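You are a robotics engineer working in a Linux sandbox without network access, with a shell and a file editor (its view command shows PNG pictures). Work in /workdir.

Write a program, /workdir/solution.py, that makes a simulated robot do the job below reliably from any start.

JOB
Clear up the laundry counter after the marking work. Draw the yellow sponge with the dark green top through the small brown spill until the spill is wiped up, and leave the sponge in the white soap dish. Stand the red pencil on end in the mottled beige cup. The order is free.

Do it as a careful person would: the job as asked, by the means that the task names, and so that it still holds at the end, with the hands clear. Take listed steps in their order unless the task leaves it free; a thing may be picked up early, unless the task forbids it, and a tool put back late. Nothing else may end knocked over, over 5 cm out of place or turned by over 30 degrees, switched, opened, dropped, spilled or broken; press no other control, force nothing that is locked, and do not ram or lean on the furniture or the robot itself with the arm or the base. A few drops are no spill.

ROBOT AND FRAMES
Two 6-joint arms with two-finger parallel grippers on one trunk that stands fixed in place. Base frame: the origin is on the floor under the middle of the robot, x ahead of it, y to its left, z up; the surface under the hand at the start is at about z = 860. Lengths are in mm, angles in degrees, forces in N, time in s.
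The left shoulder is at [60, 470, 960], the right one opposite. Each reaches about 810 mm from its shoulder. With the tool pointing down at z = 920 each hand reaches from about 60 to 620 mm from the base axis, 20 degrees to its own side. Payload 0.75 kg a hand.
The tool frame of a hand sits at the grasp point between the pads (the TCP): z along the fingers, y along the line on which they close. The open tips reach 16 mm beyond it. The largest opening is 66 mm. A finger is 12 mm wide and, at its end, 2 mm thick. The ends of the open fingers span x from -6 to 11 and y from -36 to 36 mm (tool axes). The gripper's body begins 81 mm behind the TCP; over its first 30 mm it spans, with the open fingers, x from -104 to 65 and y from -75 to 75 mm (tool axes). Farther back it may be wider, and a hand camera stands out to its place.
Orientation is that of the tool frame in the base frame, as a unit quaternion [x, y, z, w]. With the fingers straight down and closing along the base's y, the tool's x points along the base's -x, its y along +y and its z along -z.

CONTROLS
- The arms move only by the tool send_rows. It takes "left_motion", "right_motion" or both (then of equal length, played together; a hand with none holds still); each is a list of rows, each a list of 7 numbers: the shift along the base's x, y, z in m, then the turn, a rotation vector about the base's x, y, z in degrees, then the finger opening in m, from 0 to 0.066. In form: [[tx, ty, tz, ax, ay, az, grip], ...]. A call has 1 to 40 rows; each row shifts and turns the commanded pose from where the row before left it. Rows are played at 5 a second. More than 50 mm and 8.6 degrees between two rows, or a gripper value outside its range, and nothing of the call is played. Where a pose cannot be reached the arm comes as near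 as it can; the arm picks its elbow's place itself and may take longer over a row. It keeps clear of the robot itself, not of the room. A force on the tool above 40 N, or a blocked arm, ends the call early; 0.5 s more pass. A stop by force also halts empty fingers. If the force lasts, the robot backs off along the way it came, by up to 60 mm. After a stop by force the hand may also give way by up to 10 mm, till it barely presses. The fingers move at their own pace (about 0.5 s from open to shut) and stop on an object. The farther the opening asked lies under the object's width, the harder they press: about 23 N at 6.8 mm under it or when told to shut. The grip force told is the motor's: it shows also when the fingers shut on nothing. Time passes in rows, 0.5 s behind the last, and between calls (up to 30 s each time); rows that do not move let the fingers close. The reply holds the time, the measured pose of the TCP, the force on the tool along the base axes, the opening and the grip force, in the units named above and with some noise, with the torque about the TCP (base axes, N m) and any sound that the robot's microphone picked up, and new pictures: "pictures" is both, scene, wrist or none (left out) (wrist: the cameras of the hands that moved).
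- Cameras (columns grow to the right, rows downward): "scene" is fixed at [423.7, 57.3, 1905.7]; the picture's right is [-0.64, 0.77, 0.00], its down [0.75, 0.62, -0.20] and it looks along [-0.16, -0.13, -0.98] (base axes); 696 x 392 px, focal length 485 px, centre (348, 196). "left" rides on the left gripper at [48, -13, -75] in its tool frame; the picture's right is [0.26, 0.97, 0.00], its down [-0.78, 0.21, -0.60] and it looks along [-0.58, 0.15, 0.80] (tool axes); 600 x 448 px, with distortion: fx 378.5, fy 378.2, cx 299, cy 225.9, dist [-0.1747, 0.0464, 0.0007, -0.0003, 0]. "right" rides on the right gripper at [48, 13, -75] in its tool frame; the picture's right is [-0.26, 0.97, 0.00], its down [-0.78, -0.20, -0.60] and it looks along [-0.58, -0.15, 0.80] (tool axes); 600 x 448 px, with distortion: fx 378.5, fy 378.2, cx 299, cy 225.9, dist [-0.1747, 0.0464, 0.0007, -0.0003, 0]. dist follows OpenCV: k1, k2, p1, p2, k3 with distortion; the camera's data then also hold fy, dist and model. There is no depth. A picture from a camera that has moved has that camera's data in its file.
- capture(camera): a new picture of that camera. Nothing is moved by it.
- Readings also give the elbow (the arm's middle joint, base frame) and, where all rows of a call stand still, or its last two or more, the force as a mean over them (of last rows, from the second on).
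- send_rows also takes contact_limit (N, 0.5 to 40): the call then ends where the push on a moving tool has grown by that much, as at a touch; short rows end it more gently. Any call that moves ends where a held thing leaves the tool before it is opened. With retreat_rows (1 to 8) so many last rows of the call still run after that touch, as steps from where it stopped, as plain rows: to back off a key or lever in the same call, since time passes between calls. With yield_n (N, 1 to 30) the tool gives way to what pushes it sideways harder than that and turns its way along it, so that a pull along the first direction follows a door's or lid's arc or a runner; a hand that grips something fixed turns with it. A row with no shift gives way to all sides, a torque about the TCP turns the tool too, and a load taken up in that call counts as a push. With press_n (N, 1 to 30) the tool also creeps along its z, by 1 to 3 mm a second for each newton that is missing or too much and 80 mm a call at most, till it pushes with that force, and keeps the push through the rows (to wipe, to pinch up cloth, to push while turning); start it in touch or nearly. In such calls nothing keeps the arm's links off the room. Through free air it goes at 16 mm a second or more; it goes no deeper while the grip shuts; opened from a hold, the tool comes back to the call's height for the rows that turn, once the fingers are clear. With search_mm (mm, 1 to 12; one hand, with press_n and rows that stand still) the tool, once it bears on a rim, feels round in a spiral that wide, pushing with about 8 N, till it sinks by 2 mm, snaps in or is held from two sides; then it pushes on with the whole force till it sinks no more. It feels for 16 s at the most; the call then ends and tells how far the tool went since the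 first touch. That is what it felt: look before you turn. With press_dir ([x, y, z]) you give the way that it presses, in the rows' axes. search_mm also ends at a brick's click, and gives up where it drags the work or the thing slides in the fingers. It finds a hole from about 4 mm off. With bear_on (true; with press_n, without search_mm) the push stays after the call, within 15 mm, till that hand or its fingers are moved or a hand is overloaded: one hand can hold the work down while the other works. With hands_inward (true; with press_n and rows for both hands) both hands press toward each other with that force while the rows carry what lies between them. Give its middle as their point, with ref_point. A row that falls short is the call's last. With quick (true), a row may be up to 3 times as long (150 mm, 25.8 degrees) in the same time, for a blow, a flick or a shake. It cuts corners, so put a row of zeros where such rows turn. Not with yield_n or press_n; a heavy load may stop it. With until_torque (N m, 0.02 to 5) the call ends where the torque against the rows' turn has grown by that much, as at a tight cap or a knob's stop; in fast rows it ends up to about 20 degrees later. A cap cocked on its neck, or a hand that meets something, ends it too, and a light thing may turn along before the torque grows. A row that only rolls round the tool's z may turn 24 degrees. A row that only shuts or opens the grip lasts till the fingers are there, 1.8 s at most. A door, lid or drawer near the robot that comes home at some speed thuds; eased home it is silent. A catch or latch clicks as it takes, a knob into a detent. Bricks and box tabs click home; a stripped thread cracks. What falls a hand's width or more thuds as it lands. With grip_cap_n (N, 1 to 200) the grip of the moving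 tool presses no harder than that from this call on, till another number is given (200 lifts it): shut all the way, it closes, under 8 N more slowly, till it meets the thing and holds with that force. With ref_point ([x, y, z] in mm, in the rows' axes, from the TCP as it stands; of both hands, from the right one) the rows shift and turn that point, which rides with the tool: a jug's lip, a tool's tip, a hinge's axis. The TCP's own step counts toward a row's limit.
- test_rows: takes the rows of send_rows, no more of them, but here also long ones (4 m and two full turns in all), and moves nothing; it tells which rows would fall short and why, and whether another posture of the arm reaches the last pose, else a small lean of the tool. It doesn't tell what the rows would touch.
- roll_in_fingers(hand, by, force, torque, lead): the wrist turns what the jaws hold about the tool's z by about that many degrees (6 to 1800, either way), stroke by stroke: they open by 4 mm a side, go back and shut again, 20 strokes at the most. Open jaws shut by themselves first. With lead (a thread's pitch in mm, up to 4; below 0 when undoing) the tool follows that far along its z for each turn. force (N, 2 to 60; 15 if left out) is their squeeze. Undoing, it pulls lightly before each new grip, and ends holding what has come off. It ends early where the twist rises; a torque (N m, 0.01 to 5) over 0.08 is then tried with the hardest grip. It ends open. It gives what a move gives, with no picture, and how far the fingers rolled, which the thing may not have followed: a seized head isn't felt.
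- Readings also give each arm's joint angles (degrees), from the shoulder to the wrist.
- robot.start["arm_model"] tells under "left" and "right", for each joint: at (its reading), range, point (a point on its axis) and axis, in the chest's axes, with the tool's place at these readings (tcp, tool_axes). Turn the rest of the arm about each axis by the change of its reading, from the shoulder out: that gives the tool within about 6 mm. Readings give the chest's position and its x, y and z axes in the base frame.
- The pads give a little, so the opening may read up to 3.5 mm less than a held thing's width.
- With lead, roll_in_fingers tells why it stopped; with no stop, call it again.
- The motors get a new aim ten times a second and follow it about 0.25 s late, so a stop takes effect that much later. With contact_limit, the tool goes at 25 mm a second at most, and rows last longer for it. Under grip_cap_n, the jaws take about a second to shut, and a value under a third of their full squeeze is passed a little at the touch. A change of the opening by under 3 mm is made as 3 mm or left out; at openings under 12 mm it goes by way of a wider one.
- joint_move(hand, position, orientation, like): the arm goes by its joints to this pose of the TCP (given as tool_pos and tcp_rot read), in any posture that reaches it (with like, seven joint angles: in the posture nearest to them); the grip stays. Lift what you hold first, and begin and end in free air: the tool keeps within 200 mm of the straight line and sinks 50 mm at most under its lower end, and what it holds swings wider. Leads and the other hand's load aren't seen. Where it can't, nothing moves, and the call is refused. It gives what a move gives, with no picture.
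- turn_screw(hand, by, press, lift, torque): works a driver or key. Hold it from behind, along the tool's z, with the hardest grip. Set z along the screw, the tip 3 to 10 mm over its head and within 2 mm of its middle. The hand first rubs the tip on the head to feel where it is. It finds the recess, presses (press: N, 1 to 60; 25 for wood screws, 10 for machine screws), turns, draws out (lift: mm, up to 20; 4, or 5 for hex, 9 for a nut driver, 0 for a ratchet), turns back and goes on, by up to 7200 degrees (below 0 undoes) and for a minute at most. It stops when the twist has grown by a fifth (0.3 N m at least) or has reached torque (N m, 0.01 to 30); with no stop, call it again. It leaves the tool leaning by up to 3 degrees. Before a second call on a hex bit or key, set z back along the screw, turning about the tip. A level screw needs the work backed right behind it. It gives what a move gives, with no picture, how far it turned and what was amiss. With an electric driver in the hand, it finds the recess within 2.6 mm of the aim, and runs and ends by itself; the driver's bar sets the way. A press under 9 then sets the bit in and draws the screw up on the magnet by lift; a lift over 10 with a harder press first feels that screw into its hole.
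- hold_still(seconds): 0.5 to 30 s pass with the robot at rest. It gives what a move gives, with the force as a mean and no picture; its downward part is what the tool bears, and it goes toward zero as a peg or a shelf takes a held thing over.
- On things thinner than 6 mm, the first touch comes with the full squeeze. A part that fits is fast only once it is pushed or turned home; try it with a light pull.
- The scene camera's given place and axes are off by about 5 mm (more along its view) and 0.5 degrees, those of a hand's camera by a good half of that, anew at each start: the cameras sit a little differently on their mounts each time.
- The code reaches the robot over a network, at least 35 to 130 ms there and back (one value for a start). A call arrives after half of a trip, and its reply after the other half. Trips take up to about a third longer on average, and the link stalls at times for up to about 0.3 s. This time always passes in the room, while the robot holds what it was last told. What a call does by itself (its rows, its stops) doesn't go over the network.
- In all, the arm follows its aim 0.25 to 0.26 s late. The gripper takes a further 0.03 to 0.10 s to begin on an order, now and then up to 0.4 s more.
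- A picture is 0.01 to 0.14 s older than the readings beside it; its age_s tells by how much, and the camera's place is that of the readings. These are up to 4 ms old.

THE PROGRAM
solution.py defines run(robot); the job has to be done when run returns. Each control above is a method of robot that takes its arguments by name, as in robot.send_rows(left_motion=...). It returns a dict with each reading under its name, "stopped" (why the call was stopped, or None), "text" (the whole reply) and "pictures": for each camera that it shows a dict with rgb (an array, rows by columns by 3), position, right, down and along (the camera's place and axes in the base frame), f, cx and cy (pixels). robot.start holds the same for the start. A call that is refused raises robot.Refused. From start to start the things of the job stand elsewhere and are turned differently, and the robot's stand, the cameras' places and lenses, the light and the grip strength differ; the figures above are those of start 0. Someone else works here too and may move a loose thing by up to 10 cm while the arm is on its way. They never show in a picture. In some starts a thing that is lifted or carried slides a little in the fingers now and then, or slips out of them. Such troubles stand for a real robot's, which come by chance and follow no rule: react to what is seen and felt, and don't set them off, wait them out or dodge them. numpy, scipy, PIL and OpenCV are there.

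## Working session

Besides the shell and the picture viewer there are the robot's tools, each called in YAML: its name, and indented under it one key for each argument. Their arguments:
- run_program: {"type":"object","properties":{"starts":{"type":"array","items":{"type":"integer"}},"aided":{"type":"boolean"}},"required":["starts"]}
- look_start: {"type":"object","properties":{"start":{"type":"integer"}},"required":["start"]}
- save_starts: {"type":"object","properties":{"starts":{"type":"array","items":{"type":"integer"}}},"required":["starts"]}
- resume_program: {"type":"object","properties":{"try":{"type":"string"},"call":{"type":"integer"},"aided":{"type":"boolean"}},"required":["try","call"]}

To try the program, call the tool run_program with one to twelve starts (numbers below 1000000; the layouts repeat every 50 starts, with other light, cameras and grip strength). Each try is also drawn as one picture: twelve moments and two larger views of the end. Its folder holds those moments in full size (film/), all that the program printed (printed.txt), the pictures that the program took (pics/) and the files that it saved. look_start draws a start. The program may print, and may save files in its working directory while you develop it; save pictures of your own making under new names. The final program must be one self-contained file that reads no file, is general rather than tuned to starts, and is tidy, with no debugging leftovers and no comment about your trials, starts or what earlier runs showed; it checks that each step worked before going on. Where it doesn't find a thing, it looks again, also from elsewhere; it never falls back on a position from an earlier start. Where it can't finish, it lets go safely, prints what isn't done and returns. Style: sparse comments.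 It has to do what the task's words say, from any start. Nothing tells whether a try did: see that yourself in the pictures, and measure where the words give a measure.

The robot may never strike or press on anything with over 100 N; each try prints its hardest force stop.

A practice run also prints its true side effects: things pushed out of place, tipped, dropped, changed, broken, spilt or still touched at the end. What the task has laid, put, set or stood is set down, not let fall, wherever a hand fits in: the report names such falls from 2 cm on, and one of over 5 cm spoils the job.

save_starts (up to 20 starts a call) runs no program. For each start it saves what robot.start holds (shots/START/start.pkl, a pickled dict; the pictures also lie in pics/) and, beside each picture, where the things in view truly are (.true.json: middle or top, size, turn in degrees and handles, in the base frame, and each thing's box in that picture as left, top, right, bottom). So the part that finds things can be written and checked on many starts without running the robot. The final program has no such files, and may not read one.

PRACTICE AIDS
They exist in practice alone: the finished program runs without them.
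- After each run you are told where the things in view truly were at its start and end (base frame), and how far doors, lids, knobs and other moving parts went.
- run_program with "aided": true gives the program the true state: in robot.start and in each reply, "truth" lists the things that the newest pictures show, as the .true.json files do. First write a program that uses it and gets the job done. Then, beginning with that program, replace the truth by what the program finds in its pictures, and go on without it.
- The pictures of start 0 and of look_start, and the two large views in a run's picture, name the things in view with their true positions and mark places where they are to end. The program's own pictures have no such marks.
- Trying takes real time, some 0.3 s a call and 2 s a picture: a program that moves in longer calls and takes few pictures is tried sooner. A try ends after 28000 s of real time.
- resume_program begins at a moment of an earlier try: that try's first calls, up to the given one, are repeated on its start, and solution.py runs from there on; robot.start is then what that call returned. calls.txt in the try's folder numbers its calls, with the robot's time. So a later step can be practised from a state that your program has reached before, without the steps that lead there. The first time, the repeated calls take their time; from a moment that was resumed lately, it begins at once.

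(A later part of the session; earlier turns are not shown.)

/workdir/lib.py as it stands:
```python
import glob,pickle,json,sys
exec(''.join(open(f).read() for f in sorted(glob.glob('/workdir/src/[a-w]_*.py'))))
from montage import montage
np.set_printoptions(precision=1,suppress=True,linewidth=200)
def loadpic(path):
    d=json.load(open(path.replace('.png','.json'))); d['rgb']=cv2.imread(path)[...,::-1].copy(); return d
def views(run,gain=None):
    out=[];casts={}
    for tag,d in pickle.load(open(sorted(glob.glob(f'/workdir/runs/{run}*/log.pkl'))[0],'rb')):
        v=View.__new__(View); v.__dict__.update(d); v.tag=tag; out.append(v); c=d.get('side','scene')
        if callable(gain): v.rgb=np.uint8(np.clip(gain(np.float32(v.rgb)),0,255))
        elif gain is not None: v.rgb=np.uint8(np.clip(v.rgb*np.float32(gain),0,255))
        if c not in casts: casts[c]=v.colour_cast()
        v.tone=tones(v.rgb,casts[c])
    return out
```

```bash
cd /workdir && cat src/a_geom.py src/b_view.py src/d_hand.py
```

```text
"""Wipe the spill with the sponge, leave it in the soap dish, and stand the pencil in the cup."""
import copy
import itertools

import cv2
import numpy as np
from scipy import ndimage
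from scipy.optimize import least_squares
from scipy.spatial.transform import Rotation

TABLE = 860.0
UP = np.array([0.0, 0.0, 1.0])
DOWN = np.diag([-1.0, 1.0, -1.0])
OPEN = 66.0
TIP = 16.0


def first(option):
    return option[0]


def turn(vector):
    return Rotation.from_rotvec(np.asarray(vector, float), degrees=True).as_matrix()


def turn_of(matrix):
    return Rotation.from_matrix(matrix).as_rotvec(degrees=True)


def wrap(angle, period=360.0):
    return (angle + period / 2) % period - period / 2


def heading(vector):
    return float(np.degrees(np.arctan2(vector[1], vector[0])))


def toward(yaw):
    return np.array([np.cos(np.radians(yaw)), np.sin(np.radians(yaw)), 0.0])


def at(xy, z):
    return np.array([xy[0], xy[1], z], float)


def attitude(yaw, pitch=0.0):
    """Fingers down, the camera facing yaw; pitch swings the fingers toward yaw."""
    return turn([0, 0, yaw]) @ turn([0, -pitch, 0]) @ DOWN


def yaw_pitch(rot):
    yaw = heading(rot[:, 1]) - 90
    return yaw, float(np.degrees(np.arctan2(rot[:, 2] @ toward(yaw), -rot[2, 2])))


class Kinematics:
    def __init__(self, model, chest):
        self.used = [i for i, (low, high) in enumerate(model["range"]) if high > low]
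        self.zero, self.limits, points, axes = (
            np.array(model[key], float)[self.used] for key in ("at", "range", "point", "axis"))
        self.points = points + chest
        self.axes = axes / np.linalg.norm(axes, axis=1, keepdims=True)
        self.tcp = np.array(model["tcp"]) + chest
        self.rot = Rotation.from_matrix(np.array(model["tool_axes"]).T).as_matrix()

    def forward(self, joints):
        rot, shift, points, axes = np.eye(3), np.zeros(3), [], []
        steps = turn(self.axes * (joints - self.zero)[:, None])
        for point, axis, step in zip(self.points, self.axes, steps):
            points.append(rot @ point + shift)
            axes.append(rot @ axis)
            shift = shift + rot @ (point - step @ point)
            rot = rot @ step
        tcp, axes = rot @ self.tcp + shift, np.array(axes)
        jacobian = np.vstack([np.radians(np.cross(axes, tcp - np.array(points)).T), axes.T])
        return tcp, rot @ self.rot, jacobian

    def inverse(self, pos, rot, joints):
        """The joint angles for a pose, found from a nearby posture, or None."""
        joints = np.array(joints, float)
        for _ in range(25):
            tcp, now, jacobian = self.forward(joints)
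            miss = np.r_[pos - tcp, turn_of(rot @ now.T)]
            if np.abs(miss).max() < 0.02:
                return joints
            step = np.linalg.solve(jacobian.T @ jacobian + 1e-3 * np.eye(6), jacobian.T @ miss)
            joints += step * min(1.0, 20 / np.abs(step).max())
        return None

    def margin(self, joints):
        if joints is None:
            return -1.0
        return float(min((joints - self.limits[:, 0]).min(), (self.limits[:, 1] - joints).min()))


WOOD = np.float32([0.15, 0.31, 5.0])


def raw_tones(rgb):
    """Log red/green, log green/blue and log brightness."""
    log = np.log(rgb.astype(np.float32) + 6)
    return np.dstack([log[..., 0] - log[..., 1], log[..., 1] - log[..., 2], log[..., 1]])


def tones(rgb, cast):
    """The tones relative to the counter's wood."""
    tone = raw_tones(rgb) - cast
    red, yellow, light = np.moveaxis(tone, 2, 0)
    wood = (red > 0.06) & (red < 0.36) & (yellow > 0.19) & (yellow < 0.55) & (light > 4.4)
    return tone - (np.median(tone[wood], axis=0) if wood.mean() > 0.02 else WOOD)


def ramp(value, zero, one):
    return np.clip((value - zero) / (one - zero), 0, 1)


def sample(image, uv, border=0.0):
    uv = np.float32(uv)
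    return cv2.remap(image, uv[..., 0], uv[..., 1], cv2.INTER_LINEAR, borderValue=(border,) * 3)


class View:
    """A picture with its camera's pose."""

    def __init__(self, picture, cast=0.0, rot=None, pos=None):
        self.rgb = picture["rgb"]
        self.tone = tones(self.rgb, cast)
        self.focal = np.array([picture["f"], picture.get("fy", picture["f"])])
        self.centre = np.array([picture["cx"], picture["cy"]])
        self.dist = np.array(picture.get("dist", np.zeros(5)), float)
        axes = np.array([picture["right"], picture["down"], picture["along"]], float).T
        self.rot = Rotation.from_matrix(axes).as_matrix() if rot is None else rot
        self.pos = np.array(picture["position"], float) if pos is None else pos
        self.free = np.ones(self.rgb.shape[:2], np.float32)

    def project(self, points, rot=None, pos=None):
        rot, pos = (self.rot, self.pos) if rot is None else (rot, pos)
        local = (np.asarray(points, float) - pos) @ rot
        depth = np.maximum(local[..., 2], 1e-3 + 0.2 * np.abs(local[..., :2]).max(-1))
        x, y = local[..., 0] / depth, local[..., 1] / depth
        k1, k2, p1, p2, k3 = self.dist
        r = x * x + y * y
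        gain = 1 + r * (k1 + r * (k2 + r * k3))
        return self.centre + self.focal * np.stack(
            [x * gain + 2 * p1 * x * y + p2 * (r + 2 * x * x),
             y * gain + p1 * (r + 2 * y * y) + 2 * p2 * x * y], -1)

    def colour_cast(self):
        """How the camera tints the wood, which covers most of the counter's middle."""
        spots = np.stack(np.broadcast_arrays(*np.mgrid[340:620:5, -330:330:5], TABLE), -1)
        tone = sample(raw_tones(self.rgb), self.project(spots))
        tone = tone[tone[..., 2] > max(np.percentile(tone[..., 2], 98) - 1.2, 3)]
        return np.median(tone, axis=0) - WOOD if len(tone) > 300 else 0.0

    def rays(self, uv):
        flat = ((np.asarray(uv, float) - self.centre) / self.focal).reshape(-1, 1, 2)
        flat = cv2.undistortPointsIter(flat, np.eye(3), self.dist, None, None, (3, 30, 1e-8))[:, 0]
        return np.c_[flat, np.ones(len(flat))] @ self.rot.T

    def hit(self, uv, z):
        rays = self.rays(uv)
        return self.pos + rays * (z - self.pos[2]) / np.minimum(rays[:, 2:], -1e-3)


def edge_offsets(score, free, uv, normals, reach):
    """Along each normal, where score falls most steeply, and by how much."""
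    steps = np.arange(-reach - 2, reach + 3)
    line = uv[:, None] + steps[None, :, None] * normals[:, None]
    profile, seen = sample(score, line), sample(free, line) > 0.99
    fall = (profile[:, :-4] + profile[:, 1:-3] - profile[:, 3:-1] - profile[:, 4:]) / 2
    fall *= seen[:, :-4] & seen[:, 4:]
    best = np.clip(np.argmax(fall * (1 - 0.3 * np.abs(steps[2:-2]) / reach), 1), 1, 2 * reach - 1)
    before, peak, after = (fall[np.arange(len(uv)), best + k] for k in (-1, 0, 1))
    nudge = np.clip(0.5 * (after - before) / np.maximum(2 * peak - before - after, 1e-6), -1, 1)
    return best - reach + nudge, peak * (before > 0) * (after > 0)


def fit_outline(outline, start, spread, stages, free, used=True):
    """Fit the parameters of outline(x) -> (points, points just outside) to edges, in stages of (score, reach).

    Returns them with the share of visible points that lie on an edge, and those edges' summed strength."""
    x, spread = np.array(start, float), np.array(spread, float)
    for score, reach in stages:
        uv, outside = outline(x)
        normals = (outside - uv) / np.linalg.norm(outside - uv, axis=1, keepdims=True)
        offset, strength = edge_offsets(np.float32(score), free, uv, normals, reach)
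        good = (strength > 0.09) & used
        if good.sum() < 8:
            return x, 0.0, 0
        edges, weight = uv + normals * offset[:, None], np.minimum(strength[good], 0.6)

        def misses(x):
            return ((outline(x)[0] - edges) * normals).sum(1)[good]

        def residuals(x):
            miss = misses(x)
            return np.r_[weight * miss / (1 + (miss / (0.3 * reach)) ** 2) ** 0.35, (x - start) / spread]

        x = least_squares(residuals, x, x_scale=spread, max_nfev=8).x
    close = np.abs(misses(x)) < 2 * reach / 3
    visible = (sample(free, uv[None])[0] > 0.99) & used
    return x, close.sum() / max(1, visible.sum()), weight[close].sum()


ARM, WRIST = 604.0, 200.0  # from the shoulder to the wrist, and from there to the grasp point
STRETCH = 575.0  # in a straighter arm the joints' friction alone may read as an overload
LEAST_BEND = 12.0
FINGERTIP = np.array([8.0, 0.0, TIP])
SOFTNESS = np.array([0.3, 0.4, 0.15, 1.5, 0.6, 0.0])  # degrees per N m, for each joint
FRICTION = np.array([[-0.4, -3.3, -2.1, -0.1, -0.3, 0], [0.4, 1.8, 1.6, 0.1, 0.3, 0]])  # N m
FRICTION_PER_MM = np.array([[0, -0.006, 0, 0, 0, 0], [0, 0.002, 0, 0, 0, 0]])


class Trouble(Exception):
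    """A step did not go as planned."""


def finger_outline(view, rot, pos):
    """Points on the silhouette of the open fingertips in a hand's picture, and points just outside."""
    front, back, outer = np.array([[8.1, 33, TIP], [-1.6, 33, TIP], [8.1, 35.4, TIP]])
    edges = ((outer + [5.9, 11.5, -28], outer), (front, back), (back, back + [-10.1, 2.8, -28]))
    steps = np.linspace(0.1, 0.9, 12)[:, None]
    points, outside = [], []
    for side in (1, -1):
        for start, end in edges:
            uv = view.project((start + (end - start) * steps) * [1, side, 1], rot, pos)
            along = (uv[-1] - uv[0]) / np.linalg.norm(uv[-1] - uv[0])
            points.append(uv)
            outside.append(uv + side * np.array([-along[1], along[0]]))
    return np.vstack(points), np.vstack(outside)


def block(xs, ys, zs):
    """Points that fill a box."""
    axes = [np.linspace(low, high, int((high - low) / 28) + 2) for low, high in (xs, ys, zs)]
    return np.stack(np.meshgrid(*axes), -1).reshape(-1, 3)


BODY = np.vstack([block((-28, 28), (-76, 76), (-108, -81)), block((38, 66), (-26, 26), (-98, -68)),
                  block((-120, -40), (-26, 26), (-140, -90)), block((-45, 45), (-45, 45), (-245, -130))])


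def fingers(opening):
    sections = (((-2, 8), (0, 3), TIP), ((-7, 11), (0, 8), 2), ((-12, 14), (0, 14), -12), ((-28, 28), (0, 27), -42))
    return np.array([(x, side * (opening / 2 + y), z)
                     for xs, ys, z in sections for x in xs for y in ys for side in (1, -1)])


def hull(pos, rot, opening, load=()):
    """Points all over the gripper and what it holds."""
    return pos + np.vstack([BODY, fingers(opening), *load]) @ rot.T


class Hand:
    def __init__(self, robot, side, readings):
        self.robot, self.side, self.readings = robot, side, readings
        self.kin = Kinematics(robot.start["arm_model"][side], np.array(robot.start["chest position"]))
        self.shoulder = self.kin.points[1]
        self.grip, self.load, self.most_stretch = OPEN, [], STRETCH
        self.tilt, self.lift = np.eye(3), 0.0  # how the hand truly lies against its readings
        self.lens = View(robot.start["pictures"][side])
        self.cast = self.lens.colour_cast()
        self.eye_rot, self.eye_pos = self.rot.T @ self.lens.rot, (self.lens.pos - self.pos) @ self.rot

    def read(self, name):
        return np.array(self.readings[f"{self.side}_{name}"], float)

    @property
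    def pos(self):
        return self.read("tool_pos") + self.lift * UP

    @property
    def rot(self):
        return self.tilt @ Rotation.from_quat(self.read("tcp_rot")).as_matrix()

    def solve(self, pos, rot, joints):
        return self.kin.inverse(pos - self.lift * UP, self.tilt.T @ rot, joints)

    @property
    def joints(self):
        rough = self.read("joint angles")[self.kin.used]
        fine = self.solve(self.pos, self.rot, rough)
        return rough if fine is None else fine

    @property
    def width(self):
        return float(self.read("gripper_width"))

    @property
    def holds(self):
        return self.read("gripper_force") > 1.5 and self.width > 3

    def outward(self, pos):
        return heading(np.asarray(pos)[:2] - self.shoulder[:2])

    def posture(self, pos, rot):
        """The joint angles for a pose with the elbow up and the wrist bent forward, or None."""
        wrist = pos - WRIST * rot[:, 2]
        span = wrist - self.shoulder
        if np.linalg.norm(span) > ARM - 7:
            return None
        slope = np.degrees(np.arctan2(np.hypot(*span[:2]), span[2]))
        bend = np.degrees(np.arccos(np.linalg.norm(span) / ARM))
        rest = attitude(self.outward(wrist), 180 - slope - bend).T @ rot
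        sign = self.kin.axes[0, 2]
        return self.solve(pos, rot, [sign * self.outward(wrist), slope - bend - 11, 2 * bend + 11,
                                     sign * heading(rest[:, 2]), np.degrees(np.arccos(np.clip(rest[2, 2], -1, 1))),
                                     sign * heading(rest[2] * [-1, 1, 0])])

    def stretch(self, pos, rot):
        return np.linalg.norm(pos - WRIST * rot[:, 2] - self.shoulder)

    def bend(self, pos, rot, extra=0.0):
        """The wrist's bend in a pose; zero where that is out of reach."""
        joints = self.posture(pos, rot) if self.stretch(pos, rot) <= self.most_stretch + extra else None
        return joints[4] if self.kin.margin(joints) > 2 else 0.0

    def reaches(self, pos, rot):
        return self.bend(pos, rot) > LEAST_BEND

    def lean_to_reach(self, pos, rot, pivot, most=40):
        """The least outward lean about pivot that brings a pose within reach, and that pose; or None."""
        for lean in range(0, most + 1, 4):
            swing = turn(-lean * toward(self.outward(pivot) + 90))
            pose = pivot + swing @ (pos - pivot), swing @ rot
            if self.reaches(*pose):
                return lean, pose
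        return None

    def above(self, pos, rot, rise):
        found = self.lean_to_reach(pos + rise * UP, rot, pos + rise * UP)
        if not found:
            raise Trouble("a place is out of reach")
        return found[1]

    def sweep(self, postures):
        """Poses on the way through postures, with the joints turning evenly."""
        poses = []
        for start, end in zip([self.joints] + postures, postures):
            speeds = [self.kin.forward(joints)[2] @ (end - start) for joints in np.linspace(start, end, 5)]
            count = max(max(np.linalg.norm(s[:3]) / 30, np.linalg.norm(s[3:]) / 6, 1) for s in speeds)
            for joints in np.linspace(start, end, int(np.ceil(count)) + 1)[1:]:
                pos, rot, _ = self.kin.forward(joints)
                poses.append((pos + self.lift * UP, self.tilt @ rot))
        return poses

    def line(self, stops, step):
        """Poses on the straight way through stops."""
        poses = []
        for (pos, rot), (next_pos, next_rot) in zip([(self.pos, self.rot)] + stops, stops):
            spin = turn_of(next_rot @ rot.T)
            count = int(max(np.linalg.norm(next_pos - pos) / step, np.linalg.norm(spin) / 6)) + 1
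            poses += [(pos + (next_pos - pos) * k, turn(spin * k) @ rot) for k in np.arange(1, count + 1) / count]
        return poses

    def strain(self):
        """How far each joint trails its command, and how far it does so when sliding back or forth."""
        tcp, rot, jacobian = self.kin.forward(self.joints)
        force, lever = self.read("ft_force"), WRIST * rot[:, 2]
        torque = np.degrees(jacobian[:3]).T @ force + jacobian[3:].T @ (
            1000 * self.read("wrist_torque") - np.cross(lever, force))
        stretch = np.linalg.norm((tcp - lever - self.shoulder)[:2]) - 390
        return -torque / 1000 * SOFTNESS, *((FRICTION + stretch * FRICTION_PER_MM) * SOFTNESS)

    def rows_for(self, poses):
        """Rows through as many poses as one call takes, each joint led by its friction."""
        rows, joints, (lag, low, high) = [], self.joints, self.strain()
        pos, rot, _ = self.kin.forward(joints + lag)
        for count, pose in enumerate(poses, 1):
            last, joints = joints, self.solve(*pose, joints)
            if joints is None:
                raise Trouble("a pose is out of reach")
            step = joints - last
            edge = np.where(step > 0, np.maximum(lag, high), np.minimum(lag, low))
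            lag = lag + (edge - lag) * np.minimum(np.abs(step) / 0.15, 1)
            next_pos, next_rot, _ = self.kin.forward(joints + lag)
            shift, spin = next_pos - pos, turn_of(next_rot @ rot.T)
            parts = int(max(np.linalg.norm(shift) / 48, np.linalg.norm(spin) / 8.3)) + 1
            rows += [[*(shift / 1000 / parts), *(spin / parts), self.grip / 1000]] * parts
            pos, rot = next_pos, next_rot
            if len(rows) > 34:
                break
        return rows[:40], count

    def play(self, poses, **options):
        """Move through poses; the reason for an early stop, or None."""
        for _ in range(12):
            rows, count = self.rows_for(poses)
            stopped = self.send(rows, **options)
            if stopped and ("left the tool" not in stopped or self.load and not self.holds):
                return stopped
            if stopped:  # soft foam sets that stop off without leaving the fingers
                count = np.argmin([np.linalg.norm(pos - self.pos) + 3 * np.linalg.norm(turn_of(rot @ self.rot.T))
                                   for pos, rot in poses[:count]])
            poses = poses[count:]
            if not poses:
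                return None
        return "the move did not come to its end"

    def send(self, rows, **options):
        try:
            reply = self.robot.send_rows(**{f"{self.side}_motion": np.array(rows, float).tolist()}, **options)
        except self.robot.Refused as refusal:
            raise Trouble(f"a move was refused ({refusal})") from refusal
        self.readings.update(reply)
        if "passed its limit" in (reply["stopped"] or "") and self.stretch(self.pos, self.rot) > STRETCH - 20:
            self.most_stretch = max(self.most_stretch - 6, STRETCH - 24)
        return reply["stopped"]

    def rest(self, rows=1, rise=0.0, **options):
        return self.send([[0, 0, rise / rows / 1000, 0, 0, 0, self.grip / 1000]] * rows, **options)

    def go(self, pos, rot=None, step=30.0, **options):
        return self.play(self.line([(pos, self.rot if rot is None else rot)], step), **options)

    def settle(self, pos, rot, tolerance=1.5, tries=6):
        """Work off what the joints' friction and sag leave of a move."""
        for _ in range(tries):
            if np.linalg.norm(pos - self.pos) < tolerance and np.linalg.norm(turn_of(rot @ self.rot.T)) < 1.5:
                break
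            self.go(pos, rot)

    def touch_down(self, pos, rot):
        """Aim a little under a surface; the soft joints make a light touch of that."""
        self.settle(*self.above(pos, rot, 20), tolerance=2.5, tries=3)
        for beyond in (8, 14, 20, 26):
            self.go(pos - beyond * UP, rot, step=6)
            short = self.pos[2] - pos[2] + beyond
            ease = short - (4.5 if self.read("ft_force")[2] > 20 else 8)
            if ease > 2:
                self.rest(rise=ease)
            if short > 4:
                return
        raise Trouble("the fingers did not touch down")

    def set_grip(self, opening, rows=2, **options):
        self.grip = float(opening)
        return self.rest(rows, **options)

    def look(self):
        self.rest(pictures="wrist")
        eye = self.rot @ self.eye_rot, self.pos + self.rot @ self.eye_pos
        view = View(self.readings["pictures"][self.side], self.cast, *eye)
        view.free = self.past_fingers(self.width)
        return view

    def sees(self, points, pos, rot, margin):
        """Whether the camera would show all points from a pose, and nearly all past the open fingers."""
        uv = self.lens.project(points, rot @ self.eye_rot, pos + rot @ self.eye_pos)
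        inside = (uv > margin).all() and (uv < np.array(self.lens.rgb.shape[1::-1]) - margin).all()
        return inside and sample(self.past_fingers(OPEN), uv[None]).mean() > 0.85

    def adopt(self, sighting, top):
        """Correct the hand's tilt and height by a thing known to lie level at top, and return that thing."""
        fix = turn(-sighting.tilt)
        centre = self.pos + fix @ (sighting.centre - self.pos)
        self.tilt, self.lift = fix @ self.tilt, self.lift + top - centre[2]
        return Thing(centre, sighting.yaw)

    def past_fingers(self, opening):
        free = np.full(self.lens.rgb.shape[:2], 255, np.uint8)
        blade = [(8.1, 0, TIP), (-1.6, 0, TIP), (8.1, 2.4, TIP), (19, 24, -36), (19, 0, -36), (-21, 0, -36)]
        root = [(x, y, z) for x in (-28, 28) for y in (0, 27) for z in (-38, -50)]
        for side in (1, -1):
            for corners in (np.array(blade), np.array(root)):
                points = np.vstack([corners * k + corner * (1 - k) for corner in corners for k in (0.25, 0.5, 1)])
                uv = self.lens.project((points + [0, opening / 2, 0]) * [1, side, 1], self.eye_rot, self.eye_pos)
                cv2.fillConvexPoly(free, cv2.convexHull(np.int32(uv)), 0)
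        return np.float32(cv2.erode(free, np.ones((9, 9))) > 0)

    def hide(self, view):
        """Mark what this arm covers in another camera's picture."""
        wrist, elbow = self.pos - WRIST * self.rot[:, 2], self.read("elbow")
        cube = block((-45, 45), (-45, 45), (-45, 45))
        parts = (hull(self.pos, self.rot, self.width, self.load), np.vstack([wrist + cube, elbow + cube]),
                 np.vstack([elbow + cube, self.shoulder + cube]))
        for points in parts:
            cv2.fillConvexPoly(view.free, cv2.convexHull(np.int32(view.project(points))), 0)

    def calibrate(self, views):
        """Find where the camera sits from the open fingertips, the only dark thing common to all views."""
        view = views[0]
        dark = ramp(np.max([v.rgb.max(2) for v in views], 0).astype(np.float32), 170, 30)
        soft = cv2.GaussianBlur(dark, (0, 0), 2)

        def contrast(pos):
            uv, outside = finger_outline(view, self.eye_rot, pos)
            normals = 4 * (outside - uv)
            return (sample(soft, (uv - normals)[None]) - sample(soft, (uv + normals)[None])).mean()

        shifts = np.arange(-9, 9.1, 1.5)
        rough = max((self.eye_pos + self.eye_rot @ [a, b, 0] for a in shifts for b in shifts), key=contrast)
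        x, share, _ = fit_outline(
            lambda x: finger_outline(view, self.eye_rot @ turn(x[3:]), rough + x[:3]), np.zeros(6),
            [4, 4, 4, 0.3, 0.3, 0.3], [(dark, reach) for reach in (10, 5, 3)], np.ones_like(dark))
        if share > 0.6:
            self.eye_pos, self.eye_rot = rough + x[:3], self.eye_rot @ turn(x[3:])
        return share > 0.6
```

```bash
cd /workdir && cat src/e_fit.py src/w_run.py; cat exp/dbg.py exp/full.py
```

```text
SPONGE_EDGES, DISH_EDGES = [(0, 7.0, 0)], [(0, 1.4, -0.75), (0.2, 15.3, 0.4)]


def box_rim(shape, spacing=3.0):
    """Points round a rounded rectangle, and their outward normals."""
    points, normals = [], []
    inner = np.array(shape[:2]) - shape[2]
    for k, corner in enumerate(([1, 1], [-1, 1], [-1, -1], [1, -1])):
        for angle in np.arange(90 * k + 15, 90 * k + 90, 30):
            normals.append(toward(angle)[:2])
            points.append(inner * corner + shape[2] * normals[-1])
        normal, along = toward(90 * k + 90)[:2], toward(90 * k + 180)[:2]
        for step in np.arange(spacing / 2, 2 * inner[k % 2], spacing):
            normals.append(normal)
            points.append(inner * corner + shape[2] * normal + step * along)
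    return np.array(points), np.array(normals)


def outline_of(thing, shape, heights, out=0.0):
    points, normals = box_rim(shape, 10)
    rim = thing.xy + (points + out * normals) @ turn([0, 0, thing.yaw])[:2, :2].T
    return np.vstack([np.c_[rim, np.full(len(rim), z)] for z in heights])


class Sighting(Thing):
    """A box's top as fitted in a hand's picture."""

    def __init__(self, centre, rot, score=1.0):
        super().__init__(centre, heading(rot[:, 0]), score)
        self.centre, self.rot = centre, rot
        self.tilt = turn_of(rot @ turn([0, 0, -self.yaw]))


class BoxFit:
    """Fits a box's top; the sides that face the camera by more than a slope show edges at (slope, depth, inset)."""

    def __init__(self, view, guess, shape, top, edges):
        self.view, self.middle, self.yaw = view, at(guess.xy, top), guess.yaw
        self.across = toward(heading(self.middle - view.pos) + 90)
        points, normals = box_rim(shape)
        facing = ((guess.local(view.pos) - points) * normals).sum(1) / abs(view.pos[2] - top)
        points, normals = (np.c_[flat, np.zeros(len(flat))] for flat in (points, normals))
        parts = [(facing <= 0, 0.0, 0.0)] + [(facing > slope, depth, inset) for slope, depth, inset in edges]
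        rows = [(points[part] - inset * normals[part] - depth * UP, normals[part], np.cross(normals[part], UP))
                for part, depth, inset in parts]
        upright = (facing <= 0) & ((np.roll(facing, 1) > 0) | (np.roll(facing, -1) > 0))
        rows += [(points[upright] - depth * UP, normals[upright], 0 * normals[upright] + UP)
                 for depth in np.arange(1.5, edges[0][1] - 1, 0.7)]
        self.points, self.normals, self.tangents = map(np.vstack, zip(*rows))
        self.far = np.arange(len(self.points)) < (facing <= 0).sum()

    def pose(self, x):
        tilt = x[3] * self.across + x[4] * np.cross(self.across, UP)
        return self.middle + x[:3], turn(tilt) @ turn([0, 0, self.yaw + x[5]])

    def outline(self, x):
        centre, rot = self.pose(x)
        uv, out, along = self.view.project(centre + (self.points + np.array([0 * self.normals, self.normals, self.tangents]) / 2) @ rot.T)
        across = (along - uv)[:, ::-1] * [1, -1]
        return uv, uv + across * np.sign((across * (out - uv)).sum(1, keepdims=True) + 1e-9)

    def fit(self, start, tilts, score, reaches, used=True):
        stages = [(score, reach) for reach in reaches]
        return fit_outline(self.outline, start, [30, 30, 15, *tilts, 10], stages, self.view.free, used)

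    def result(self, x, share, support):
        self.view.dbg = self.outline(x)[0]
        return Sighting(*self.pose(x), share) if share > 0.7 and support > 20 else None


def largest_patch(mask):
    labels = ndimage.label(mask)[0]
    return np.argwhere(labels == 1 + np.argmax(np.bincount(labels.ravel(), minlength=2)[1:]))[:, ::-1]


def rough_place(view, score, guess, shape, top):
    return best_box(view, score, top, shape, (-99, -2), (4, 12), region(guess.xy, 60))


def fit_sponge(view, guess, top=SPONGE_TOP, tilt=4.0):
    def fit(score):
        box = BoxFit(view, rough_place(view, score, guess, SPONGE, top), SPONGE, top, SPONGE_EDGES)
        return box.result(*box.fit(np.zeros(6), [tilt, tilt], score, (40, 30, 20, 12, 6, 3, 3)))

    return fit(greenish(view.tone)) or fit(deep_green(view.tone))


def fit_dish(view, guess):
    """The near wall may look white or mirror the wood, so its rim and foot are sought together."""
    pale, blue, fits = grey(view.tone), view.tone[..., 2] - view.tone[..., 1], []
    for place in (rough_place(view, pale, guess, DISH, DISH_TOP), guess):
        box = BoxFit(view, place, DISH, DISH_TOP, DISH_EDGES)
        rough = box.fit(np.zeros(6), [1, 2], pale, (30, 20, 12, 6), box.far)[0]
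        for tilt in np.arange(-7, 7.1, 1.4):
            x = box.fit(np.r_[rough[:3], tilt, rough[4:]], [0.05, 2], pale, (12, 5), box.far)[0]
            fits.append((box, *box.fit(x, [4, 4], blue, (6, 4, 3))))
    return BoxFit.result(*max(fits, key=lambda fit: fit[3] * fit[2]))


def seen_from(view, centre, rot):
    """The view with its camera placed as it stands to a thing's own axes."""
    moved = copy.copy(view)
    moved.rot, moved.pos = rot.T @ view.rot, (view.pos - centre) @ rot
    return moved


def silhouette(view, body, shape, centre, rot):
    """The filled outline of the largest patch of body at a box's expected place."""
    near, filled = np.zeros_like(body), np.zeros_like(body)
    around = outline_of(Thing((0, 0)), np.add(shape, 25), [0.0])
    cv2.fillConvexPoly(near, cv2.convexHull(np.int32(view.project(centre + around @ rot.T))), 1.0)
    patch = largest_patch(ndimage.binary_opening(body * near * view.free > 0.5, iterations=3))
    return cv2.fillConvexPoly(filled, cv2.convexHull(np.int32(patch)), 1.0) if len(patch) else filled


def fit_close(view, shape, edges, body, score, centre, rot):
    """A box near a given pose that fills much of the picture."""
    filled = silhouette(view, body, shape, centre, rot)
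    for stages in ([(filled, reach) for reach in (70, 50, 30, 15)], [(score, reach) for reach in (10, 6, 4, 3)]):
        box = BoxFit(seen_from(view, centre, rot), Thing((0, 0)), shape, 0.0, edges)
        x, share, support = fit_outline(box.outline, np.zeros(6), (10, 10, 6, 4, 4, 5), stages, view.free)
        shift, spin = box.pose(x)
        centre, rot = centre + rot @ shift, rot @ spin
    view.dbg = box.outline(x)[0]
    return Sighting(centre, rot, share) if share > 0.5 and support > 10 else None


def close_sponge(view, centre, rot):
    def fit(score):
        return fit_close(view, SPONGE, SPONGE_EDGES, score, score, centre, rot)

    return fit(greenish(view.tone)) or fit(deep_green(view.tone))


def close_dish(view, centre, rot):
    return fit_close(view, DISH, DISH_EDGES, grey(view.tone), view.tone[..., 2] - view.tone[..., 1], centre, rot)


def fit_held(view, centre, rot):
    """The sponge in the fingers, which dent the middle of its sides."""
    score, view_ = greenish(view.tone), seen_from(view, centre, rot)
    if view_.pos[2] < 22:
        return None
    filled = silhouette(view, score, SPONGE, centre, rot)
    box = BoxFit(view_, Thing((0, 0)), SPONGE, 0.0, [(0, 6.0, 0)])
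    stages = [(filled, reach) for reach in (70, 50, 30, 15)] + [(score, 14), (score, 8)]
    x, share, support = fit_outline(box.outline, np.zeros(6), (4, 0.6, 2, 2, 0.6, 1), stages, view.free,
                                    np.abs(box.points[:, 0]) > 27)
    shift, spin = box.pose(x)
    view.dbg = box.outline(x)[0]
    return Sighting(centre + rot @ shift, rot @ spin, share) if share > 0.6 and support > 10 else None


def pushed_up(before, after, centre, rot):
    """How far the held sponge's edge rose in the fingers between two views, and on which side, in its own axes."""
    view, now = seen_from(before, centre, rot), greenish(after.tone)
    uv = np.argwhere(before.free[::7, ::7] > 0)[:, ::-1] * 7
    spots = view.hit(uv, 0.0)
    near = box_distance(spots[:, :2], SPONGE) < 18
    spots, was = spots[near], greenish(before.tone)[uv[near, 1], uv[near, 0]]

    def misfit(move):
        uv = view.project(spots @ turn([move[1], -move[0], 0]).T + move[2] * UP)[None]
        return np.average(np.abs(sample(now, uv) - was), weights=sample(after.free, uv) + 1e-6)

    *tilt, rise = min(itertools.product(range(-9, 10), range(-9, 10), range(7)), key=misfit)
    return rise + np.radians(np.abs(tilt)) @ SPONGE[:2], at(tilt, 0) / max(1, np.hypot(*tilt))


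def stays_behind(view, centre, rot):
    """Whether the green keeps within the outline of a sponge that lies at a given pose."""
    bounds = centre + outline_of(Thing((0, 0)), np.add(SPONGE, 10), (-10.0, 8.0)) @ rot.T
    inside = cv2.fillConvexPoly(np.zeros_like(view.free), cv2.convexHull(np.int32(view.project(bounds))), 1.0)
    uv = largest_patch(ndimage.binary_opening(greenish(view.tone) * view.free > 0.5, iterations=3))
    return (1 - inside[uv[:, 1], uv[:, 0]]).sum() < 0.025 * inside.size


def rim_share(view, place):
    """How much of the dish's rim is seen round a place."""
    bands = [outline_of(place, DISH, [DISH_TOP], out) for out in range(-8, 7, 2)]
    return (sample(white(view.tone), view.project(np.array(bands))).max(0) > 0.4).mean()


def change_about(dish, before, now):
    """The area round the dish, in square mm, that has turned from white to wood or from wood to white."""
    def found(view, score):
        return sample(np.float32(score), view.project(np.dstack([GRID, np.full(GRID.shape[:2], DISH_TOP)]))) > 0.5

    distance, clear = box_distance(dish.local(GRID), DISH), cv2.erode(now.free, np.ones((15, 15)))
    gone = found(before, white(before.tone)) & found(now, wooden(now.tone)) & (distance < 20)
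    pale = grey(now.tone) * ramp(now.tone[..., 2] + clear, -0.6, -0.3)
    come = found(before, cv2.erode(wooden(before.tone), np.ones((5, 5)))) & found(now, pale) & (distance < 120)
    return CELL ** 2 * ndimage.binary_opening(gone | come, np.ones((4, 4))).sum()


def paint_pixels(view, near):
    """The pixels of the largest red patch among those for which near holds."""
    mask = red(view.tone) * view.free > 0.5
    uv = np.argwhere(mask)[:, ::-1]
    if len(uv):
        mask[uv[:, 1], uv[:, 0]] = near(uv)
    return largest_patch(ndimage.binary_closing(mask, iterations=2))


def long_axis(points, way):
    """Both ends of a strip of points; the second lies toward way."""
    middle, axis = points.mean(0), np.linalg.eigh(np.cov(points.T))[1][:, -1]
    axis *= 1 if axis @ way > 0 else -1
    return middle + np.percentile((points - middle) @ axis, [0.5, 99.5])[:, None] * axis


def fit_pencil(view, guess, yaw):
    """The pencil from close by, where only the end that points toward yaw need be seen."""
    def laid(uv):
        return view.hit(uv, TABLE + PENCIL_RADIUS)[:, :2]

    uv = paint_pixels(view, lambda uv: box_distance(guess.local(laid(uv)), (PAINT_HALF + 25, 22.0, 0.0)) < 0)
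    if len(uv) < 600:
        return None
    start, end = long_axis(laid(uv), toward(yaw)[:2])
    return Thing(end - (PAINT_HALF + 2) * toward(heading(end - start))[:2], heading(end - start))


def cup_edges():
    """Edges of the cup seen from -x and above, about the middle of its rim, and the way to their darker side."""
    round_, sides = np.c_[ring(1.0, 36), np.zeros(36)], np.array([[0, 1.0, 0], [0, -1.0, 0]])
    far, near = round_[round_[:, 0] > -0.1], round_[round_[:, 0] < -0.2]
    parts = [(CUP_RADIUS * far, far), (CUP_INSIDE * round_, -round_),
             ((CUP_RADIUS - 1.5) * near + (TABLE - CUP_TOP) * UP, near)]
    parts += [((CUP_RADIUS - 0.01 * depth) * sides - depth * UP, sides) for depth in range(6, 88, 5)]
    return [np.vstack(column) for column in zip(*parts)]


def fit_cup(view, guess):
    """The cup from the side: it is bluer than the wood and the shadows, and its rim is the brightest part."""
    points, darker = cup_edges()
    middle = at(guess.xy, CUP_TOP)

    def outline(x):
        rot = turn([x[3], x[4], 0]) @ turn([0, 0, heading(middle + x[:3] - view.pos)])
        return [view.project(middle + x[:3] + (points + out * darker) @ rot.T) for out in (0.0, 0.5)]

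    blue = view.tone[..., 2] - view.tone[..., 1]
    slope = np.dstack(np.gradient(cv2.GaussianBlur(blue, (0, 0), 1.6))[::-1])
    slope = np.float32(slope * (view.free / (0.02 + np.linalg.norm(slope, axis=2)))[..., None])
    uv, outside = outline(np.zeros(5))
    normals = (outside - uv) / np.linalg.norm(outside - uv, axis=1, keepdims=True)
    distance, starts = np.linalg.norm((middle - view.pos)[:2]), []
    frames = np.array([turn([0, 0, heading(middle - view.pos) + np.degrees(aside / distance)])
                       for aside in range(-120, 121, 2)])
    for farther in range(-112, 113, 16):
        places = np.array([(distance + farther, 0, CUP_TOP + higher - view.pos[2]) for higher in range(-36, 37, 2)])
        votes = np.array([-(sample(slope, view.project(view.pos + (places[:, None] + points) @ frame.T)) * normals).sum(2).mean(1)
                          for frame in frames])
        frame, place = np.unravel_index(np.argmax(votes), votes.shape)
        starts.append((votes.max(), view.pos + frames[frame] @ places[place] - middle))
    fits = [fit_outline(outline, np.r_[start, 0, 0], [30, 30, 30, 3, 3], [(blue, reach) for reach in (7, 5, 4, 3)], view.free)
            for vote, start in sorted(starts, key=first)[-6:] if vote > 0.25]
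    x, share, _ = max(fits, key=lambda fit: fit[2], default=(np.zeros(5), 0, 0))
    view.dbg = outline(x)[0]
    return Sighting(middle + x[:3], turn([x[3], x[4], 0]), share) if share > 0.45 else None


def pencil_rays(view):
    """Rays to the upper and the lower end of the red that shows over the cup, in a view seen from the cup; or None."""
    ahead = toward(heading(-view.pos))

    def beside_cup(uv):
        rays = view.rays(uv)
        return view.pos - rays * (view.pos @ ahead) / np.maximum(rays @ ahead, 0.1)[:, None]

    uv = paint_pixels(view, lambda uv: np.linalg.norm(beside_cup(uv) - 50 * UP, axis=1) < 150)
    if len(uv) < 40:
        return None
    rays = long_axis(beside_cup(uv), -UP) - view.pos
    return rays / np.linalg.norm(rays, axis=1, keepdims=True)


def hanging_pencil(views):
    """The pencil's lower end, and the way it points, from two views seen from the cup; or None."""
    rays = [pencil_rays(view) for view in views]
    if any(pair is None for pair in rays):
        return None
    across = [np.eye(3) - np.outer(low, low) for _, low in rays]
    end = np.linalg.solve(sum(across), sum(a @ view.pos for a, view in zip(across, views)))
    way = np.cross(*(np.cross(*pair) for pair in rays))
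    way *= -np.sign(way[2]) / np.linalg.norm(way)
    if np.linalg.norm(across[0] @ (end - views[0].pos)) > 6:
        return None
    return end + (PENCIL_HALF - PAINT_HALF) * way, way


def pencil_in_cup(view, cup):
    """Whether the red goes out of sight behind the near half of the cup's rim."""
    view = seen_from(view, cup.centre, cup.rot)
    rays = pencil_rays(view)
    if rays is None:
        return False
    spot = view.pos - rays[1] * view.pos[2] / rays[1][2]
    return np.linalg.norm(spot) < CUP_RADIUS + 12 and spot @ toward(heading(view.pos)) > -8


def attempt(step, *arguments):
    """The step's result, or None where it ran into trouble."""
    try:
        return step(*arguments) or False
    except Trouble as trouble:
        print(f"Trouble: {trouble}.")


def see_to(chore, tries=6):
    """Work at a chore till a fresh look at the counter shows it done; else put down what is held."""
    for left in range(tries, -1, -1):
        done = None if attempt(chore.counter.survey) is None else attempt(chore.done)
        if done:
            return True
        if left and done is not None and attempt(chore.run) is None:
            attempt(chore.recover)
    attempt(chore.give_up)
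    attempt(chore.counter.survey)
    return False


def run(robot):
    counter = Counter(robot)
    attempt(counter.get_ready)
    sponge = Sponge(counter)
    stowing = Stowing(sponge)
    done = {chore.task: see_to(chore) for chore in (Wiping(sponge), stowing, Standing(counter))}
    done[stowing.task] = done[stowing.task] and see_to(stowing)
    for task in done:
        print(f"{'Done' if done[task] else 'Not done'}: {task}.")


import pickle, traceback
np.set_printoptions(precision=1,suppress=True,linewidth=200)
LOG=[]; OUT=[]
def note(*a): OUT.append(' '.join(map(str,a)))
def keep(tag,v,**extra):
    v.__dict__.update(extra); LOG.append((tag,v))
def truth(rd,name): return [t for t in rd.get('truth',[]) if t['name']==name]
class Spy:
    def __init__(s,r): s.r=r; s.start=r.start; s.Refused=r.Refused; s.calls=[]
    def __getattr__(s,n):
        f=getattr(s.r,n)
        def g(**k):
            o=f(**k); s.calls.append((n,k,{a:b for a,b in o.items() if a!='pictures'}))
            odd=[(a,o[a]) for a in o if 'reach' in a or 'clear' in a or 'short' in a]
            if odd or o.get('stopped'): (note if 'left the tool' in str(o.get('stopped')) else print)('   !!',len(s.calls),str(odd)[:150],str(o.get('stopped'))[:110])
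            return o
        return g
    def save(s):
        pickle.dump(({a:b for a,b in s.start.items() if a!='pictures'},s.calls),open('calls.pkl','wb'))
        pickle.dump([(t,{k:x for k,x in v.__dict__.items() if k!='tone'}) for t,v in LOG],open('log.pkl','wb'))
        open('notes.txt','w').write('\n'.join(OUT)+'\n')
_print=print
def print(*a):
    if not str(a[0]).startswith('Done'): _print(*a)
def caller(): return '/'.join(f.name for f in traceback.extract_stack()[-5:-2])
_look=Hand.look
def _l(self):
    v=_look(self); keep(caller(),v,truth=self.readings.get('truth'),tool=(self.pos,self.rot),eye=(self.eye_pos,self.eye_rot),side=self.side)
    note(len(LOG)-1,'call',len(self.robot.calls),LOG[-1][0],self.side,self.pos,np.round(yaw_pitch(self.rot)),self.width,self.read('gripper_force')); return v
Hand.look=_l
_picture=Counter.picture
def _p(self):
    v=_picture(self); keep('scene',v); note(len(LOG)-1,'call',len(self.robot.calls),'scene'); return v
Counter.picture=_p
def _wrap(name):
    f=globals()[name]
    def g(*a,**k):
        r=f(*a,**k); a[0].args=(name,)+tuple((x.xy,x.yaw) if isinstance(x,Thing) else x for x in a[1:])
        if (name.startswith('close_') or name=='fit_held') and r: note('    ',name,'shift',(r.centre-a[1])@a[2],turn_of(a[2].T@r.rot),round(r.score,2))
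        else: note('    ',name,r and {k:np.round(x,2) for k,x in r.__dict__.items() if k not in('rot','xy' if hasattr(r,'centre') else '')})
        return r
    globals()[name]=g
for _n in [n for n in list(globals()) if n.startswith(('fit_','close_')) and n not in('fit_outline','fit_close')]: _wrap(_n)
_pu=pushed_up
def pushed_up(*a):
    r=_pu(*a); note('     pushed_up',round(r[0],1),r[1])
    if r[0]>=3: print('  * rim',round(r[0],1),r[1][:2])
    return r
_play=Hand.play
def _pl(self,poses,**k):
    C=_C[0] if _C else None
    if C is not None:
        pts=[hull(*p,self.grip,self.load) for p in poses]
        w=min(C.walls[cells_of(p)].min() for p in pts); c=min(np.maximum(C.clutter[cells_of(p)],p[:,2]-CLUTTER_TOP).min() for p in pts)
        if min(w,c)<8: note('   ROOM',caller(),self.side,'walls %.0f clutter %.0f'%(w,c))
    return _play(self,poses,**k)
Hand.play=_pl
_C=[]
_init=Counter.__init__
def _i(self,r): _init(self,r); _C.append(self)
Counter.__init__=_i


_run=run
def run(robot):
    robot=Spy(robot)
    try: _run(robot)
    finally:
        robot.save(); print('calls',len(robot.calls))
def _trace(cls,name):
    f=getattr(cls,name)
    def g(self,*a,**k):
        note('>>',cls.__name__,name,'call',len(self.counter.robot.calls) if hasattr(self,'counter') else len(self.robot.calls))
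        if name in('nudge','search','draw_near','tip_over'): print('  *',name)
        r=f(self,*a,**k)
        if name=='done': note('   done ->',r)
        return r
    setattr(cls,name,g)
for _c,_ns in ((Wiping,'run done'),(Stowing,'run done land seat nudge draw_near uncover'),(Standing,'run done take line_up put_back recover'),(Sponge,'take let_go put_back recover'),(Counter,'search')):
    for _n in _ns.split(): _trace(_c,_n)
_attempt=attempt
def attempt(step,*a):
    def g(*a):
        try: return step(*a)
        except Trouble as t: note('TROUBLE',t); raise
    return _attempt(g,*a)
```

```bash
cd /workdir && ls runs | tail -12 && grep -n "" runs/044_start66/notes.txt | sed -n 30,110p | cut -c1-220; cat exp/e24.py exp/e25.py; cat mkresume.py; cat r8.py
```

```text
042_start87
043_start74
044_start101
044_start124
044_start53
044_start55
044_start58
044_start59
044_start61
044_start62
044_start64
044_start66
30:   done -> True
31:16 call 46 scene
32:>> Stowing done call 46
33:   done -> False
34:>> Stowing run call 46
35:17 call 48 sight/glance/vantage right [467.2 -79.  979.7] [-24.  18.] 65.5 0.0
36:     fit_dish {'yaw': np.float64(155.74), 'score': np.float64(0.77), 'centre': array([573.9, -92.5, 869.4]), 'tilt': array([-0.1,  0.2,  0. ])}
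37:18 call 50 g/run/sight right [543.  -85.2 923.7] [-23.  50.] 65.5 0.2
38:     close_dish shift [-0.8  7.5 -8.1] [ 1.4  0.9 -0.8] 1.0
39:19 call 52 g/run/sight right [545.3 -87.3 926.8] [-25.  50.] 65.5 0.1
40:     close_dish shift [-0.9  0.2 -0.6] [-0.  -0.2  0.1] 0.95
41:>> Sponge take call 52
42:20 call 54 sight/glance/vantage right [ 420.6 -102.9  985.1] [-242.   12.] 65.5 0.0
43:     fit_sponge {'yaw': np.float64(123.59), 'score': np.float64(1.0), 'centre': array([394.6, -39.5, 904. ]), 'tilt': array([ 1.6, -1.9, -0. ])}
44:21 call 56 g/take/sight right [414.9 -55.6 926.7] [-237.   48.] 65.5 0.1
45:     close_sponge shift [-6.2 -8.3  5.4] [ 2.  -0.3 -2.6] 0.81
46:22 call 58 g/take/sight right [424.9 -56.3 928.5] [-238.   48.] 65.5 0.2
47:     close_sponge shift [ 1.6  0.1 -0.6] [ 0.6 -0.3  0.4] 0.91
48:23 call 70 take/measure/look right [418.4 -37.5 930.2] [-238.   48.] 53.3 2.9
49:     fit_held None
50:24 call 73 run/measure/look right [ 567.5 -101.5  936.6] [-25.  50.] 53.3 2.8
51:     fit_held None
52:25 call 74 scene
53:>> Stowing land call 74
54:26 call 77 g/land/look right [567.2 -98.2 920.8] [-25.  50.] 53.3 3.0
55:27 call 81 g/land/look right [568.5 -99.5 906.5] [-25.  50.] 53.3 3.0
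56:     pushed_up 3.3 [-1.  0.  0.]
57:28 call 84 g/land/look right [570.2 -99.8 921.9] [-25.  50.] 53.3 3.1
58:29 call 88 g/land/look right [ 571.9 -100.   908.4] [-25.  50.] 53.3 3.2
59:     pushed_up 0.0 [0. 0. 0.]
60:>> Sponge let_go call 88
61:30 call 91 run/g/let_go right [573.3 -96.7 958.2] [-24.  52.] 65.9 0.0
62:>> Stowing seat call 91
63:31 call 93 run/g/seat right [465.5 -75.  990.5] [-25.  19.] 65.9 0.0
64:     fit_sponge {'yaw': np.float64(155.37), 'score': np.float64(1.0), 'centre': array([ 580.8, -101.7,  905. ]), 'tilt': array([-15. ,  -1.8,  -0.9])}
65:>> Stowing nudge call 93
66:32 call 102 run/g/seat right [466.9 -78.2 989.7] [-23.  19.] 65.5 0.2
67:     fit_sponge {'yaw': np.float64(61.86), 'score': np.float64(0.81), 'centre': array([ 697.4, -155. ,  849.4]), 'tilt': array([-8. , -4.9,  0.3])}
68:TROUBLE the sponge does not lie in the dish
69:>> Sponge recover call 102
70:33 call 107 scene
71:>> Stowing done call 107
72:   done -> False
73:>> Stowing run call 107
74:>> Stowing uncover call 107
75:>> Sponge take call 107
76:34 call 109 sight/glance/vantage right [ 529.9 -129.3  975.3] [-11.  20.] 65.5 0.0
77:     fit_sponge {'yaw': np.float64(70.57), 'score': np.float64(0.75), 'centre': array([ 633.2, -110.2,  889.5]), 'tilt': array([ 3.7, -0.3,  0. ])}
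78:35 call 111 g/take/sight right [ 633.3 -146.5  931.6] [71. 51.] 65.9 0.4
79:     close_sponge None
80:TROUBLE the sponge is not where it was
81:>> Sponge recover call 111
82:36 call 116 scene
83:>> Stowing done call 116
84:   done -> False
85:>> Stowing run call 116
86:>> Stowing uncover call 116
87:>> Sponge take call 116
88:37 call 118 sight/glance/vantage right [ 543.8 -122.4  969.7] [-17.  22.] 65.5 0.2
89:     fit_sponge {'yaw': np.float64(63.34), 'score': np.float64(0.8), 'centre': array([ 646.6, -107.4,  891.8]), 'tilt': array([0.2, 0.1, 0. ])}
90:38 call 120 g/take/sight right [ 640.5 -140.9  931.2] [64. 51.] 65.9 0.1
91:     close_sponge shift [-23.4 -10.   20.1] [  6.1   7.3 -13.4] 0.51
92:39 call 122 g/take/sight right [ 644.9 -156.9  934.2] [50. 48.] 65.5 0.1
93:     close_sponge None
94:TROUBLE the sponge is not where it was
95:>> Sponge recover call 122
96:40 call 127 scene
97:>> Stowing done call 127
98:   done -> False
99:>> Stowing run call 127
100:>> Stowing uncover call 127
101:>> Sponge take call 127
102:41 call 129 sight/glance/vantage right [ 541.1 -125.9  971. ] [-17.  23.] 65.5 0.1
103:     fit_sponge {'yaw': np.float64(62.78), 'score': np.float64(0.83), 'centre': array([ 661.7, -113.7,  877.8]), 'tilt': array([-3.5, -4.9,  0. ])}
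104:42 call 131 g/take/sight right [ 645.3 -141.3  929.4] [64. 54.] 65.1 0.1
105:     close_sponge None
106:TROUBLE the sponge is not where it was
107:>> Sponge recover call 131
108:43 call 136 scene
109:>> Stowing done call 136
110:   done -> False


def run(robot):
    robot,C=resumed(robot)
    try:
        C.survey(); print({k:t and (t.xy,t.yaw) for k,t in C.things.items()})
        off=C.things['dish'].xy-[568,-27]
        C.origins={'dish':Thing(off+[549,-108],129)}
        S=Stowing(Sponge(C)); S.dish=Thing((548,-120),132); S.level=(np.eye(3),0.0)
        print('result',see_to(S))
    finally: robot.save(); print('calls',len(robot.calls))


def run(robot):
    robot,C=resumed(robot)
    try:
        sp=Sponge(C); S=Stowing(sp); R=C.right; R.grip=LIGHT[1]
        sp.gripped=grip_on(32,LIGHT[0]); sp.hold(*sp.gripped); sp.taken_from=Thing((420,-18),68); sp.level=(np.eye(3),0.0); C.front=330
        C.survey(); print({k:t and (t.xy,t.yaw) for k,t in C.things.items()})
        off=C.things['dish'].xy-[686,-41]
        C.origins={'dish':Thing(off+[667,-138],-26)}
        S.dish=Thing((660,-140),-24); S.level=(np.eye(3),0.0)
        S.recover()
        print('result',see_to(S))
    finally: robot.save(); print('calls',len(robot.calls))
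"""mkresume.py RUN -> exp/state.py : resumed(robot) gives (Spy robot, Counter) in a resume_program"""
from lib import *
run=sys.argv[1]; st,calls=pickle.load(open(f'runs/{run}/calls.pkl','rb')); V=views(run)
eyes={v.side:[x.tolist() for x in v.eye] for v in V if hasattr(v,'eye')}
open('exp/state.py','w').write(f'''

ARM_MODEL={st['arm_model']!r}
EYES={eyes!r}
CASTS={ {v.side:(v.colour_cast()+np.zeros(3)).tolist() for v in V[:6][::-1] if hasattr(v,'eye')} !r}
def resumed(robot):
    robot=Spy(robot); start=dict(robot.start); start['arm_model']=ARM_MODEL
    start['pictures']={{c:robot.r.capture(camera=c)['pictures'][c] for c in('left','right','scene')}}
    robot.start=start; C=Counter(robot)
    for h in(C.left,C.right):
        h.eye_pos,h.eye_rot=map(np.array,EYES[h.side]); h.cast=np.float32(CASTS[h.side]); h.grip=min(OPEN,h.width+0.2)
    return robot,C
''')
import glob,re,sys,numpy as np
num=lambda s:[float(x) for x in re.findall(r'-?\d+\.?\d*',s.replace('float64',''))]
rows=[]
for r in sorted(glob.glob('runs/0[3-9]*/notes.txt')):
    if int(r[5:8])<int(sys.argv[1]) or int(r[5:8]) in(36,40): continue
    L=open(r).read().split('\n')
    for i,l in enumerate(L):
        if l.startswith('>> Stowing land'):
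            g=[x for x in L[:i] if 'take/measure' in x][-1]; pitch=num(g.split(']')[1])[1]
            d=[j for j in range(i) if 'fit_dish' in L[j]][-1]; dn=num(L[d]); dy=dn[0]; dc=np.array(dn[2:4])
            held=[x for x in L[:i] if 'fit_held' in x][-1]; held=num(held)[:1]+num(held)[4:5] if 'None' not in held else None
            e=next((j for j in range(i,len(L)) if 'Stowing done' in L[j]),len(L))
            ups=[num(x) for x in L[i:e] if 'pushed_up' in x]; st=[num(x) for x in L[i:e] if 'fit_sponge {' in x]
            hp=[x for x in L[i:e] if 'land/look' in x][-1]; hy,hpitch=num(hp.split(']')[1])[:2]
            if not st: continue
            s=st[0]; u=np.array([np.cos(np.radians(hy)),np.sin(np.radians(hy))]); v=np.array([-u[1],u[0]]); t=np.array(s[5:7])
            off=np.array(s[2:4])-dc
            rows.append((round(pitch/8)*8,r[5:-10],hpitch-pitch,np.round([off@u,off@v,s[4]-896]),np.round([t@u,t@v]),held,[(x[0],x[1],x[2]) for x in ups if x[0]>=3],len(st)-1))
for x in sorted(rows,key=lambda x:x[0]):
    if x[0]>=40 or x[-1] or x[-2]: print(*x)
for p in (24,32,40,48): R=[x for x in rows if x[0]==p]; print(p,len(R),'rim',sum(bool(x[-2]) for x in R),'nudged',sum(x[-1]>0 for x in R))
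```

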